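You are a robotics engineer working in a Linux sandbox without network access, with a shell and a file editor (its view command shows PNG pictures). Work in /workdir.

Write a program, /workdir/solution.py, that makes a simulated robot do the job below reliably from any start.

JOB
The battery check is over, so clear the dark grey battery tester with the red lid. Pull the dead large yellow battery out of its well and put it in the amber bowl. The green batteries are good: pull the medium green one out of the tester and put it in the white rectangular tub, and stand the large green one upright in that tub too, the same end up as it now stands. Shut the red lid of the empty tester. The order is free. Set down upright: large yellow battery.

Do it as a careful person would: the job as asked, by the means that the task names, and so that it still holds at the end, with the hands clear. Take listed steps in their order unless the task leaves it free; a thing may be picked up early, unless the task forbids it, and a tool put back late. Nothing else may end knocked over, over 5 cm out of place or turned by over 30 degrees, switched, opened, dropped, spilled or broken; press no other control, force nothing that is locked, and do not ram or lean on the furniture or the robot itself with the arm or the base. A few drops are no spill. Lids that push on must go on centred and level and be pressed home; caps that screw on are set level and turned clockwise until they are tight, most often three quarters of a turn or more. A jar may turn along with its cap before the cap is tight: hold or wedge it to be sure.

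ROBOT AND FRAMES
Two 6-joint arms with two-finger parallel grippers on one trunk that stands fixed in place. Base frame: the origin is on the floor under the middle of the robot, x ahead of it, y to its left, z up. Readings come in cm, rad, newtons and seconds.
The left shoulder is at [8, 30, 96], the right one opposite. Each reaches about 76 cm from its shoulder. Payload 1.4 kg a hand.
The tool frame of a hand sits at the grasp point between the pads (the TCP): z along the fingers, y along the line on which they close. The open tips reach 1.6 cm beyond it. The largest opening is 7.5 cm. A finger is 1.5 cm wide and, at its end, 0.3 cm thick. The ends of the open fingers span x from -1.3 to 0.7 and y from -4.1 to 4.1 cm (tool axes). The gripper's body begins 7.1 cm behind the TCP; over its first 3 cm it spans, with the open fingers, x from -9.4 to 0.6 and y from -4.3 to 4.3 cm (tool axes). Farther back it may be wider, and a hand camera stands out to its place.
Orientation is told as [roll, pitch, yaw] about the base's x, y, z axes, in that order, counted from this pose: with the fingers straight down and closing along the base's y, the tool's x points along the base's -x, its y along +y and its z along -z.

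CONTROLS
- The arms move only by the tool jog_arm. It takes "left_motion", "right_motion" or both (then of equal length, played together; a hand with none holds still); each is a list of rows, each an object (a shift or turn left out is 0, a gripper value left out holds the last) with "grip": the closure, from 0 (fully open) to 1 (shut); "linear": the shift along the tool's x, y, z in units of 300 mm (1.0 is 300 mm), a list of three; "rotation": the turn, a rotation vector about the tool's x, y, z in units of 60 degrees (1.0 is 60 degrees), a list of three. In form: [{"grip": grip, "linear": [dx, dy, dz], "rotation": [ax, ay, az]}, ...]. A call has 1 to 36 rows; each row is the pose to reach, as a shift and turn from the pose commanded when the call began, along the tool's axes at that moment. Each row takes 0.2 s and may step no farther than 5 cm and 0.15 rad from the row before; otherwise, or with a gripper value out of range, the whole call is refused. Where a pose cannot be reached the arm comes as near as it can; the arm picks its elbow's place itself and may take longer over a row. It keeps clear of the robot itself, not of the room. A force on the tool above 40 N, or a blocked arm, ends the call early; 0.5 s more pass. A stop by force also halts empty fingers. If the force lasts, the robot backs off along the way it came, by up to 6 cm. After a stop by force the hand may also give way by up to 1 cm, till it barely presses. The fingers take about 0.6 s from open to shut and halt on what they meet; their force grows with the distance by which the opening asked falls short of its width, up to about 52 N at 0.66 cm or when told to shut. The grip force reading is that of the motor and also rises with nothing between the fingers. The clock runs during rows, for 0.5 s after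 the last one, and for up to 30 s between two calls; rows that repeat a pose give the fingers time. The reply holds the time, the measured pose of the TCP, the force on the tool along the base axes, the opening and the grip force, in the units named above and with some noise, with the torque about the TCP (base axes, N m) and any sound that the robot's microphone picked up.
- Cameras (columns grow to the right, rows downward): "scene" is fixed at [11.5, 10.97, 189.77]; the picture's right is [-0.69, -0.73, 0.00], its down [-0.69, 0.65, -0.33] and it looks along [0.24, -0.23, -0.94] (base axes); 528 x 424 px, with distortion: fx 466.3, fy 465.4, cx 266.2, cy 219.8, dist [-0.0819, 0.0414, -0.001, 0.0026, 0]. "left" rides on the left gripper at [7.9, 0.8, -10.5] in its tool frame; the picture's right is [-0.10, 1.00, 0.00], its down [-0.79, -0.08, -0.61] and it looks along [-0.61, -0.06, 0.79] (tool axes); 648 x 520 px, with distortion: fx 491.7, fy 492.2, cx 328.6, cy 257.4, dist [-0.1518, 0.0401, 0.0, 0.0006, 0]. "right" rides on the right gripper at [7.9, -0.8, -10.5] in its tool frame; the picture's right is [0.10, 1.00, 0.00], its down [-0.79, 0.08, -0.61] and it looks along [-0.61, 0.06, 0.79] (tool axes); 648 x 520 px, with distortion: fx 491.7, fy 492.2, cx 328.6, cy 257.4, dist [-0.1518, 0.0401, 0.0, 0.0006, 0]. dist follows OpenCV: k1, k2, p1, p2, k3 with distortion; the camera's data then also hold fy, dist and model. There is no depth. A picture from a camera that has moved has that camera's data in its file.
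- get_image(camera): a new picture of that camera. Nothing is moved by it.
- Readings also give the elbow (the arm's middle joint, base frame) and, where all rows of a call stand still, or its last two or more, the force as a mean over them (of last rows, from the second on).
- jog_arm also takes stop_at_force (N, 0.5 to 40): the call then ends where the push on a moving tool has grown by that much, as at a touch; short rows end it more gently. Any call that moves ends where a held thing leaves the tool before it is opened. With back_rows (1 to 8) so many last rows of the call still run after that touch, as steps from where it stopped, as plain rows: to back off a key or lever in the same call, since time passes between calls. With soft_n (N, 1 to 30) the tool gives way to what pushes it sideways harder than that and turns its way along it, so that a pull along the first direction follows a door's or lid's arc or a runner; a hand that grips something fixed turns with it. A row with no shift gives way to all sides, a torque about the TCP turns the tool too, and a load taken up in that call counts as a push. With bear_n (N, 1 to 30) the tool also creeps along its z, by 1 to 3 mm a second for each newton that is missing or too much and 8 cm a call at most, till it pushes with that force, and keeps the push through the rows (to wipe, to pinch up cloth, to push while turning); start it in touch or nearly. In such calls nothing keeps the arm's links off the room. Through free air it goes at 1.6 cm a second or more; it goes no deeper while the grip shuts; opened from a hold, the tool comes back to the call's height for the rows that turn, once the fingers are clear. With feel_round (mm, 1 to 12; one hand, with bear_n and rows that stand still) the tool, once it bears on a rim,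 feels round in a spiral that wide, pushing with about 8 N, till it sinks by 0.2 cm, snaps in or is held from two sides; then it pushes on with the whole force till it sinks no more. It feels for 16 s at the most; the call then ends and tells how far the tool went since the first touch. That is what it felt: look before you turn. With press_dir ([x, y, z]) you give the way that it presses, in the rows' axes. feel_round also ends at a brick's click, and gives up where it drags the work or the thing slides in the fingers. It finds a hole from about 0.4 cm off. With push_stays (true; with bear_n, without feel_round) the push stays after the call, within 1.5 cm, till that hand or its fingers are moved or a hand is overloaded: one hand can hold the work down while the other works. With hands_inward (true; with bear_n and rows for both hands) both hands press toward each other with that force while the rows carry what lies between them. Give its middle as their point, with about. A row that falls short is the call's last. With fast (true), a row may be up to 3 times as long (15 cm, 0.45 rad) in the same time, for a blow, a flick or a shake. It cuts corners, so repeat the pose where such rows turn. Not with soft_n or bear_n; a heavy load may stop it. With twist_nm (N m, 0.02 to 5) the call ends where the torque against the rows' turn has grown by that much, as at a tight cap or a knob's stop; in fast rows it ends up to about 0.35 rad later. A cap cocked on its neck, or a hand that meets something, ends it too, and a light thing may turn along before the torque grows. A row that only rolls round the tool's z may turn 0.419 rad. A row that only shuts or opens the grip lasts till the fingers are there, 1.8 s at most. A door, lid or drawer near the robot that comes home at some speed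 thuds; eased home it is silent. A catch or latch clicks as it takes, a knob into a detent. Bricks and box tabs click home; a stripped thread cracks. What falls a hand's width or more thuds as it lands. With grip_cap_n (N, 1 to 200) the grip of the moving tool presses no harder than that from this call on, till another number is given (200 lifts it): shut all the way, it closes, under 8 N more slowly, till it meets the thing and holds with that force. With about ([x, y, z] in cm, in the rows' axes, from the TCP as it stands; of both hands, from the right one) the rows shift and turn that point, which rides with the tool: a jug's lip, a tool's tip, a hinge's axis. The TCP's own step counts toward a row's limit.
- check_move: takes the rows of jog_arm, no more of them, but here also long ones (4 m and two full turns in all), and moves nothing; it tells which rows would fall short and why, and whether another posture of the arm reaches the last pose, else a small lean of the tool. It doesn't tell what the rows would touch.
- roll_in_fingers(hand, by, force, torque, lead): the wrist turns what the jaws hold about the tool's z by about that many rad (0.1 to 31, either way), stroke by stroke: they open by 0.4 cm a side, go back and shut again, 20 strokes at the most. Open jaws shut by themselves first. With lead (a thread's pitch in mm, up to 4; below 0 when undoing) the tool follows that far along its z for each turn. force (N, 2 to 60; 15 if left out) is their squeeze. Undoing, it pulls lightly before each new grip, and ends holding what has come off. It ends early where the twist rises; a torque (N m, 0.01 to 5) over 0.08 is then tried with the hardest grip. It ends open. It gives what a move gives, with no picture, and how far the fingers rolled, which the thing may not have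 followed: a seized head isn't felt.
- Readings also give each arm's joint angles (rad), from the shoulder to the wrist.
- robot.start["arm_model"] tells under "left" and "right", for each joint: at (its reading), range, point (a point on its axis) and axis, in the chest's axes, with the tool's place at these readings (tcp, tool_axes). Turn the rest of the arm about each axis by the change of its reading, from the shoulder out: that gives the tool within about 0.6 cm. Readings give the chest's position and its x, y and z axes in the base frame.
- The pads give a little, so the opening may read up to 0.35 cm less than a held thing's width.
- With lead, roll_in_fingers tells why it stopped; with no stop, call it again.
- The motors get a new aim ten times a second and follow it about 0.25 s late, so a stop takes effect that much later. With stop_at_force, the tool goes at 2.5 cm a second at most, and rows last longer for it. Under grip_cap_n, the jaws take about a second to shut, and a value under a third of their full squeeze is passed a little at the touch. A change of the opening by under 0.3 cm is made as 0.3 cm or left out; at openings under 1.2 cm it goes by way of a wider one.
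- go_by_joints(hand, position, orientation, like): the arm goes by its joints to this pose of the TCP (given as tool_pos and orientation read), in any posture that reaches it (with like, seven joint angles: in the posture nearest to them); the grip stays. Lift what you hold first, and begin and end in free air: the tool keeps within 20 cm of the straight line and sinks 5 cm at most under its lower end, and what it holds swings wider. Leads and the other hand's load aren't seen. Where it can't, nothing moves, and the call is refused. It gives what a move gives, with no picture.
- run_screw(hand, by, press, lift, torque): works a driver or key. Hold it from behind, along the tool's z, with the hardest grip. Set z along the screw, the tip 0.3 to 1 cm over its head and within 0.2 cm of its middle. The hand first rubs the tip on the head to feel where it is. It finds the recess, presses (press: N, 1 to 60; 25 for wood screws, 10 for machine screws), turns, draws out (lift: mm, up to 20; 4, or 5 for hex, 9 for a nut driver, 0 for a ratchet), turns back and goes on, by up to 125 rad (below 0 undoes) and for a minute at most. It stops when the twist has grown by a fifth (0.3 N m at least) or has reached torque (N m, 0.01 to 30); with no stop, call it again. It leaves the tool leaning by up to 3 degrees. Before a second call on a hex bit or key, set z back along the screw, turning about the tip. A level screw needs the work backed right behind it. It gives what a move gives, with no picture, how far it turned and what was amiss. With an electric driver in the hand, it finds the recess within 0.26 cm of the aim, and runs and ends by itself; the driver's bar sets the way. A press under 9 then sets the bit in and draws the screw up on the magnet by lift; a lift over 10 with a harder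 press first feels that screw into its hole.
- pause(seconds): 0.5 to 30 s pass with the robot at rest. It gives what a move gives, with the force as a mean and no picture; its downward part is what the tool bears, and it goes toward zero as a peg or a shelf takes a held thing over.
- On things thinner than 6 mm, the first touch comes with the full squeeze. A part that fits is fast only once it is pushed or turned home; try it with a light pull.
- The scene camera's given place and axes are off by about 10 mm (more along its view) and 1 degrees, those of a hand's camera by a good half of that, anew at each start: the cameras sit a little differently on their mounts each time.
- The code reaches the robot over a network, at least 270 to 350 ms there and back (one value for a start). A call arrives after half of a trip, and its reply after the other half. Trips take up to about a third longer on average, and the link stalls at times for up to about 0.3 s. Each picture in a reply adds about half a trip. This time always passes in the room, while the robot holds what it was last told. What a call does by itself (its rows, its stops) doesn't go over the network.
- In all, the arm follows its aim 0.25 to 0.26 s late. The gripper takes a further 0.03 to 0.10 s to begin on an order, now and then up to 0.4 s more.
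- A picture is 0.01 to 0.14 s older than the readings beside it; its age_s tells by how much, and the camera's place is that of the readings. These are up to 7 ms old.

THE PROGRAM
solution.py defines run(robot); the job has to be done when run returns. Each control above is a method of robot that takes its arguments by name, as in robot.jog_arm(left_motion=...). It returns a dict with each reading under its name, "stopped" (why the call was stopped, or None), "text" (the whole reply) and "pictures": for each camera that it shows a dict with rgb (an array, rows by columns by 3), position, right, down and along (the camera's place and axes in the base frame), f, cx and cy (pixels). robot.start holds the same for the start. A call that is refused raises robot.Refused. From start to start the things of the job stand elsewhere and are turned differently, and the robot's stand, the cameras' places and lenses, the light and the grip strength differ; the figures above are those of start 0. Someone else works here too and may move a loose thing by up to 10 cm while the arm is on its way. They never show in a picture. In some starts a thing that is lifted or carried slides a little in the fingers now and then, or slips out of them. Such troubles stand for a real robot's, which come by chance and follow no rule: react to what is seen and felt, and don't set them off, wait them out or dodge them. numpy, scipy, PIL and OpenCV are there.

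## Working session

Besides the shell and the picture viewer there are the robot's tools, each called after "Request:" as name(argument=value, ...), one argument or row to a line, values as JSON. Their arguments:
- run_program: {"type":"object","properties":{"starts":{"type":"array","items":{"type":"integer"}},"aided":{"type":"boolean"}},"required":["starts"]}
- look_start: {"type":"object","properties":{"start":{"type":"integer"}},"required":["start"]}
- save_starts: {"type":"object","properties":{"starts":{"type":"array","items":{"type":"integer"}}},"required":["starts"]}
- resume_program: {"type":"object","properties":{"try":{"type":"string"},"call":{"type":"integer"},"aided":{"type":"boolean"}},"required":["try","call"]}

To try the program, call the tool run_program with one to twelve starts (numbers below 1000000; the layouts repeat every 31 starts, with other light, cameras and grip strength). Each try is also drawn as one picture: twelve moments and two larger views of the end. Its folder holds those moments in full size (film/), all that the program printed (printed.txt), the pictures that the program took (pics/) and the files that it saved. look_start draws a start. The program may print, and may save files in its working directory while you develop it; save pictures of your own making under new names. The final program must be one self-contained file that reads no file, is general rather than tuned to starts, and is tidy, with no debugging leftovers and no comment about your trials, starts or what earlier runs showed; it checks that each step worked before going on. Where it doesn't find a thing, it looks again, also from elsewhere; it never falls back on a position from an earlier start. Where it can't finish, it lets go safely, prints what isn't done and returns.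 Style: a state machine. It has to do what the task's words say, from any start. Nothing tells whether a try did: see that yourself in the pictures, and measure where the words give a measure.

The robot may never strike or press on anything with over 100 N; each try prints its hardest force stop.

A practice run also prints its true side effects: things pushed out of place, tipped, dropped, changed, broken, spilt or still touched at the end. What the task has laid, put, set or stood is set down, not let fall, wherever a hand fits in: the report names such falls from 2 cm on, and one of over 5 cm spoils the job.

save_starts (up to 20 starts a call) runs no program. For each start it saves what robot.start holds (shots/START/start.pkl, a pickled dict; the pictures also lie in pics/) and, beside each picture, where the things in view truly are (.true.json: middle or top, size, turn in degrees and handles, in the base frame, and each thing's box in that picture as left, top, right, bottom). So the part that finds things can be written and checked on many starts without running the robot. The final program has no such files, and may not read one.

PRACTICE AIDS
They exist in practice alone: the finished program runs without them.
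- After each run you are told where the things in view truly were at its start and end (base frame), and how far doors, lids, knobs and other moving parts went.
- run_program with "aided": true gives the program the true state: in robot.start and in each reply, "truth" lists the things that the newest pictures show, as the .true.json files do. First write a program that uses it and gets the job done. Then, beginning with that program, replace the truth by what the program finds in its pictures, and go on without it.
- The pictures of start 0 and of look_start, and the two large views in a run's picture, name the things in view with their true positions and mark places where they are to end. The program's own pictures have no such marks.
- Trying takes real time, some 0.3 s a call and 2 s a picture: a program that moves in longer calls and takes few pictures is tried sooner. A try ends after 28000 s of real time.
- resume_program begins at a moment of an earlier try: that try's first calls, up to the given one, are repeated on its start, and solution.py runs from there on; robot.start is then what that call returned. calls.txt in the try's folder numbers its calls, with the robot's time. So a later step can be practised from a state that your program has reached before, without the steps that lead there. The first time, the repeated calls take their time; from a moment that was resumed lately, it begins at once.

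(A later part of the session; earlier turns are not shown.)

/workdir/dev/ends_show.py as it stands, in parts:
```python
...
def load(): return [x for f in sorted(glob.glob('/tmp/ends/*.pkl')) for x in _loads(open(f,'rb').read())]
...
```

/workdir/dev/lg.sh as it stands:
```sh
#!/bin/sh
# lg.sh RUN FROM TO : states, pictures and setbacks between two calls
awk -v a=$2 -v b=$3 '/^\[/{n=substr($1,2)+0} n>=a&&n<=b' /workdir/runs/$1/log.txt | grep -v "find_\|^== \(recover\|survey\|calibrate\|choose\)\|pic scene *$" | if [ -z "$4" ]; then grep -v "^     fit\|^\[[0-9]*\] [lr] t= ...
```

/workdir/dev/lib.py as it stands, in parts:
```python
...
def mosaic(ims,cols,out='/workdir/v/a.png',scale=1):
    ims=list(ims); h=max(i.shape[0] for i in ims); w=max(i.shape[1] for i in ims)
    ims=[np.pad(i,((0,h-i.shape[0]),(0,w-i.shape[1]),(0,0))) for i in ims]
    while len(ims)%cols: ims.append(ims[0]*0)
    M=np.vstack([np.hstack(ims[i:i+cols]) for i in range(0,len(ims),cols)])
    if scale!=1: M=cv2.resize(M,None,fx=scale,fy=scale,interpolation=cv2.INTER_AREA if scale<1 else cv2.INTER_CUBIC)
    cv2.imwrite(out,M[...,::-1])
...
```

View /workdir/v/a.png

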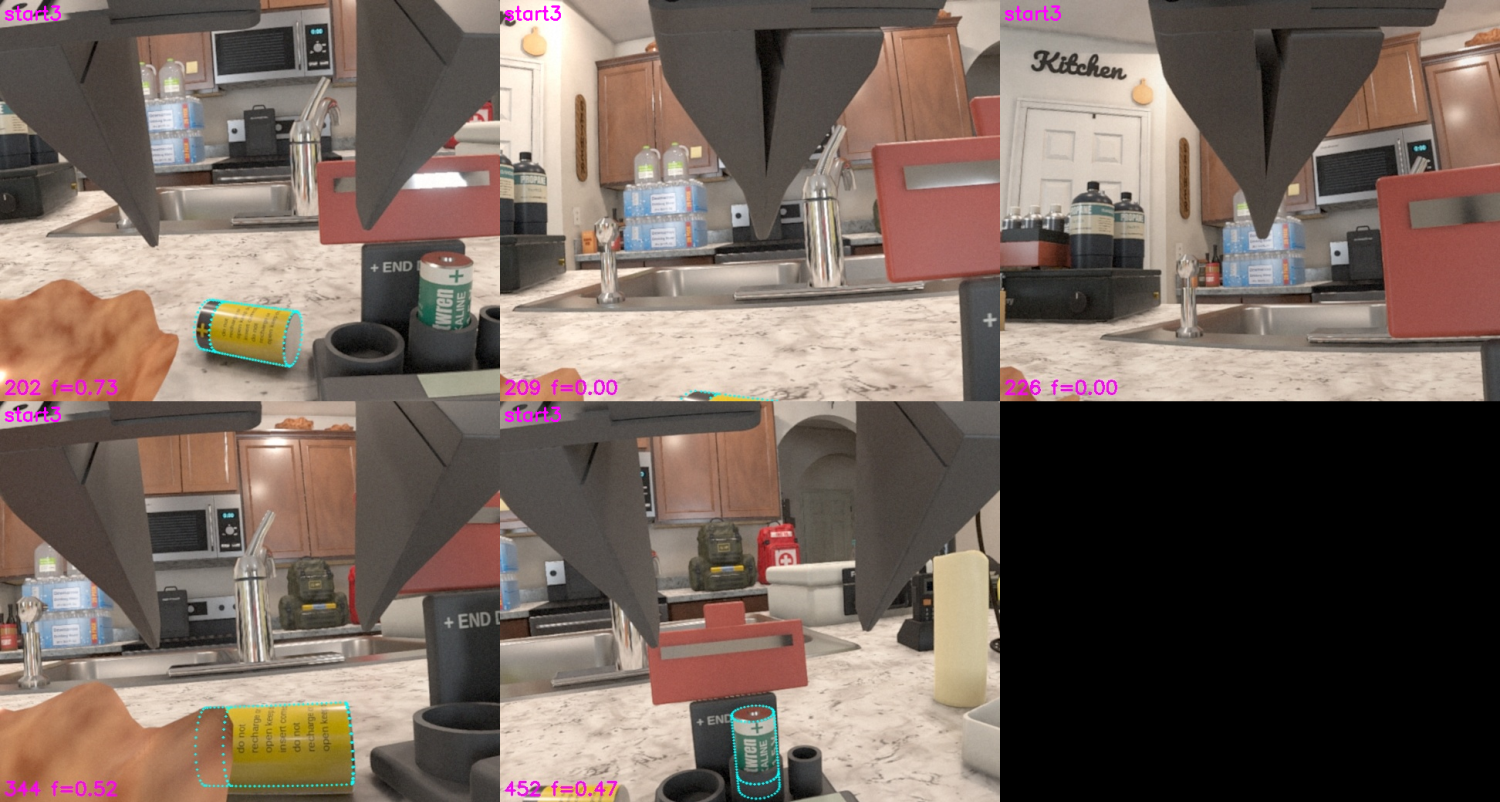

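```bash
cd /workdir && dev/lg.sh 034_start3 396 420 all | grep -v "^\[[0-9]*\] [lr] t" | cut -c1-150 | head -24; python3 - <<'E'
exec(open('/workdir/dev/lib.py').read())
S,L=pickle.load(open('/workdir/runs/034_start0/log.pkl','rb'))
a=L[470][2]['pictures']['scene']['rgb'][40:240,220:440]; 
ims=[cv2.resize(a,None,fx=2.6,fy=2.6,interpolation=cv2.INTER_CUBIC)]
for f in sorted(glob.glob('/workdir/runs/034_start3/o396*'))[:2]: ims.append(cv2.imread(f)[...,::-1])
mosaic(ims,3,scale=0.8)
E
```

```text
[396] pic left 
     fit [68.99 14.23 91.59] up=[-0.   -0.02  1.  ] f=0.89 
!! SETBACK aim the medium green is not where it was
== search medium green 
     patches []
[402] pic left 
     fit [69.41 13.77 91.35] up=[-0.01 -0.01  1.  ] f=0.86 
     fit [66.15 13.55 96.26] up=[ 0.   -0.02  1.  ] f=0.84 
     end_evidence -0.41
     fit [67.94 25.16 93.51] up=[0.3  0.95 0.02] f=0.86 
     end_evidence 0.93
     fit [68.2  12.13 94.4 ] up=[-0.    0.01 -1.  ] f=0.62 
     fit [69.32 11.09 94.11] up=[ 0. -0.  1.] f=0.68 
     fit [66.93 10.74 93.02] up=[ 0.17 -0.98  0.  ] f=0.00 
     fit [70.99  9.56 93.02] up=[ 0.72 -0.69 -0.  ] f=0.89 
     fit [70.33 10.18 93.02] up=[-0.77  0.64  0.  ] f=0.00 
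     fit [70.28 10.2  94.47] up=[-0.28  0.25  0.93] f=0.66 
     fit [70.17 10.68 94.98] up=[-0.28  0.43  0.86] f=0.52 
     fit [69.34 13.81 94.71] up=[-0.42  0.76  0.49] f=0.00 
     end_evidence -0.0
[404] pic left 
     fit [65.41 13.71 96.64] up=[ 0.02 -0.02  1.  ] f=0.64 
     fit [65.42 13.71 95.58] up=[-0.01  0.   -1.  ] f=0.49 
     fit [68.08 12.48 92.67] up=[ 0.5  -0.87  0.  ] f=0.00 
```

View /workdir/v/a.png

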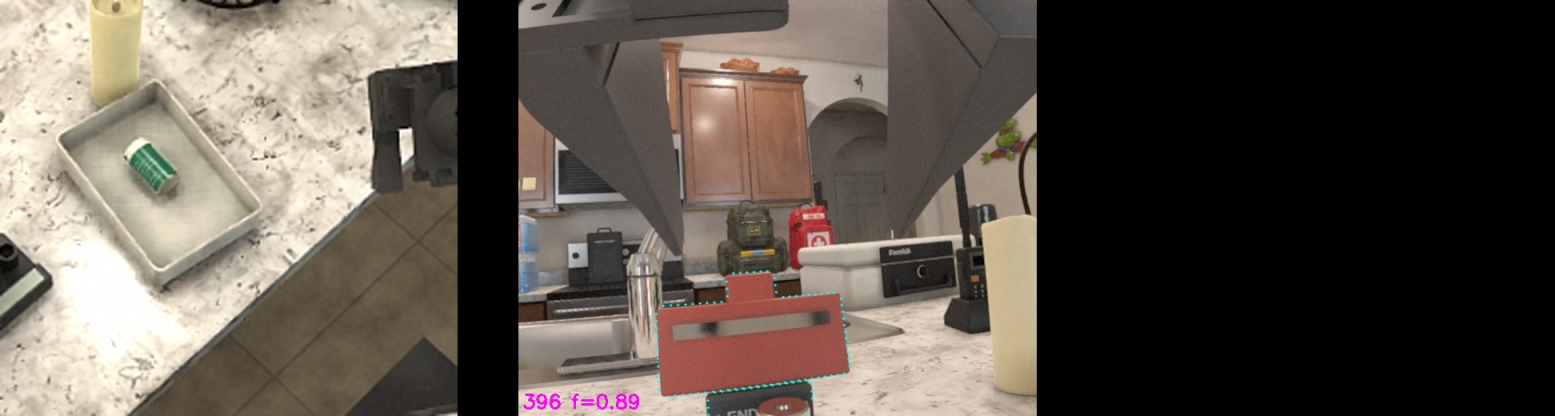

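```bash
cd /workdir && grep -n "def approach" -A22 dev/src_v1/60_plan.py; grep -n "def see_well" -A10 dev/src_v1/50_scene.py; grep -n "def aim" -A16 dev/src_v1/70_job.py; grep -n "aim medium" -A3 runs/031_start12/log.txt | cut -c1-150 | head; python3 dev/ovs.py 3 031_start12:$(awk '/== aim/{f=1} f&&/pic (left|right)/{printf "%s,",substr($1,2)+0; f=0}' runs/031_start12/log.txt | sed 's/,$//')
```

```text
65:    def approach(self, cell, yaw, tilt):
66-        """Poses to look from, to pause just before the battery, and to grip it."""
67-        grip, back = self.grip_pose(cell, cell.pose.p, yaw, tilt), -heading(yaw)
68-        return grip.shifted(7 * back + 6 * UP), grip.shifted(3.6 * back), grip
69-
70-    def well_cost(self, cell, yaw):
71-        """The fingers pass best between two batteries when the neighbour lies a little farther off."""
72-        tester = self.scene.tester
73-        turn = wrap(yaw - bearing(tester.pose.R[:, 0]))
74-        for other in self.cells:
75-            if other is not cell and other.in_well:
76-                away = turn * np.sign(other.well[1] - cell.well[1]) / DEG
77-                return (away - 8) ** 2 / 400 if -16 < away < 30 else np.inf
78-        return (turn / DEG) ** 2 / 1500 if abs(turn) < 36 * DEG else np.inf
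79-
80-    def grasp(self, cell, hand, tilt):
81-        options = []
82-        for turn in self.TURNS:
83-            yaw = hand.radial(cell.pose.p) + turn
84-            cost = 0.8 * abs(turn) + (self.well_cost(cell, yaw) if cell.in_well else 0)
85-            if cost < np.inf:
86-                poses = self.approach(cell, yaw, tilt)
87-                cost += self.cost(hand, poses + (poses[2].shifted(3 * UP),), self.opening(cell), cell)
194:    def aim(self):
195-        """Look at the battery from close by; plan anew if it is not where it was thought to be."""
196-        cell, (_, hand, tilt, yaw) = self.cell, self.grasp
197-        planned = cell.pose.p
198-        self.travel(self.planner.approach(cell, yaw, tilt)[0], FULL_OPENING)
199-        self.see_cell(hand.look())
200-        if norm(cell.pose.p - planned) > 2:
201-            hand.move(self.clear_of(hand.goal))
202-            return self.choose
203-        return self.reach
204-
205-    def reach(self):
206-        cell, (_, hand, tilt, yaw) = self.cell, self.grasp
207-        before = self.planner.approach(cell, yaw, tilt)[1]
208-        hand.move(before.shifted(UP - heading(yaw)), opening=self.planner.opening(cell))
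209-        for _ in range(4):
210-            hand.move(before, pace=0.6)grep: runs/031_start12/log.txt: No such file or directory
awk: fatal: cannot open file `runs/031_start12/log.txt' for reading: No such file or directory
Traceback (most recent call last):
  File "/workdir/dev/ovs.py", line 6, in <module>
    for f in sorted(glob.glob(f'/workdir/runs/{d}/o{int(n):03d}_*.jpg'))[:1]:
                                                    ~~~^^^
ValueError: invalid literal for int() with base 10: ''
```

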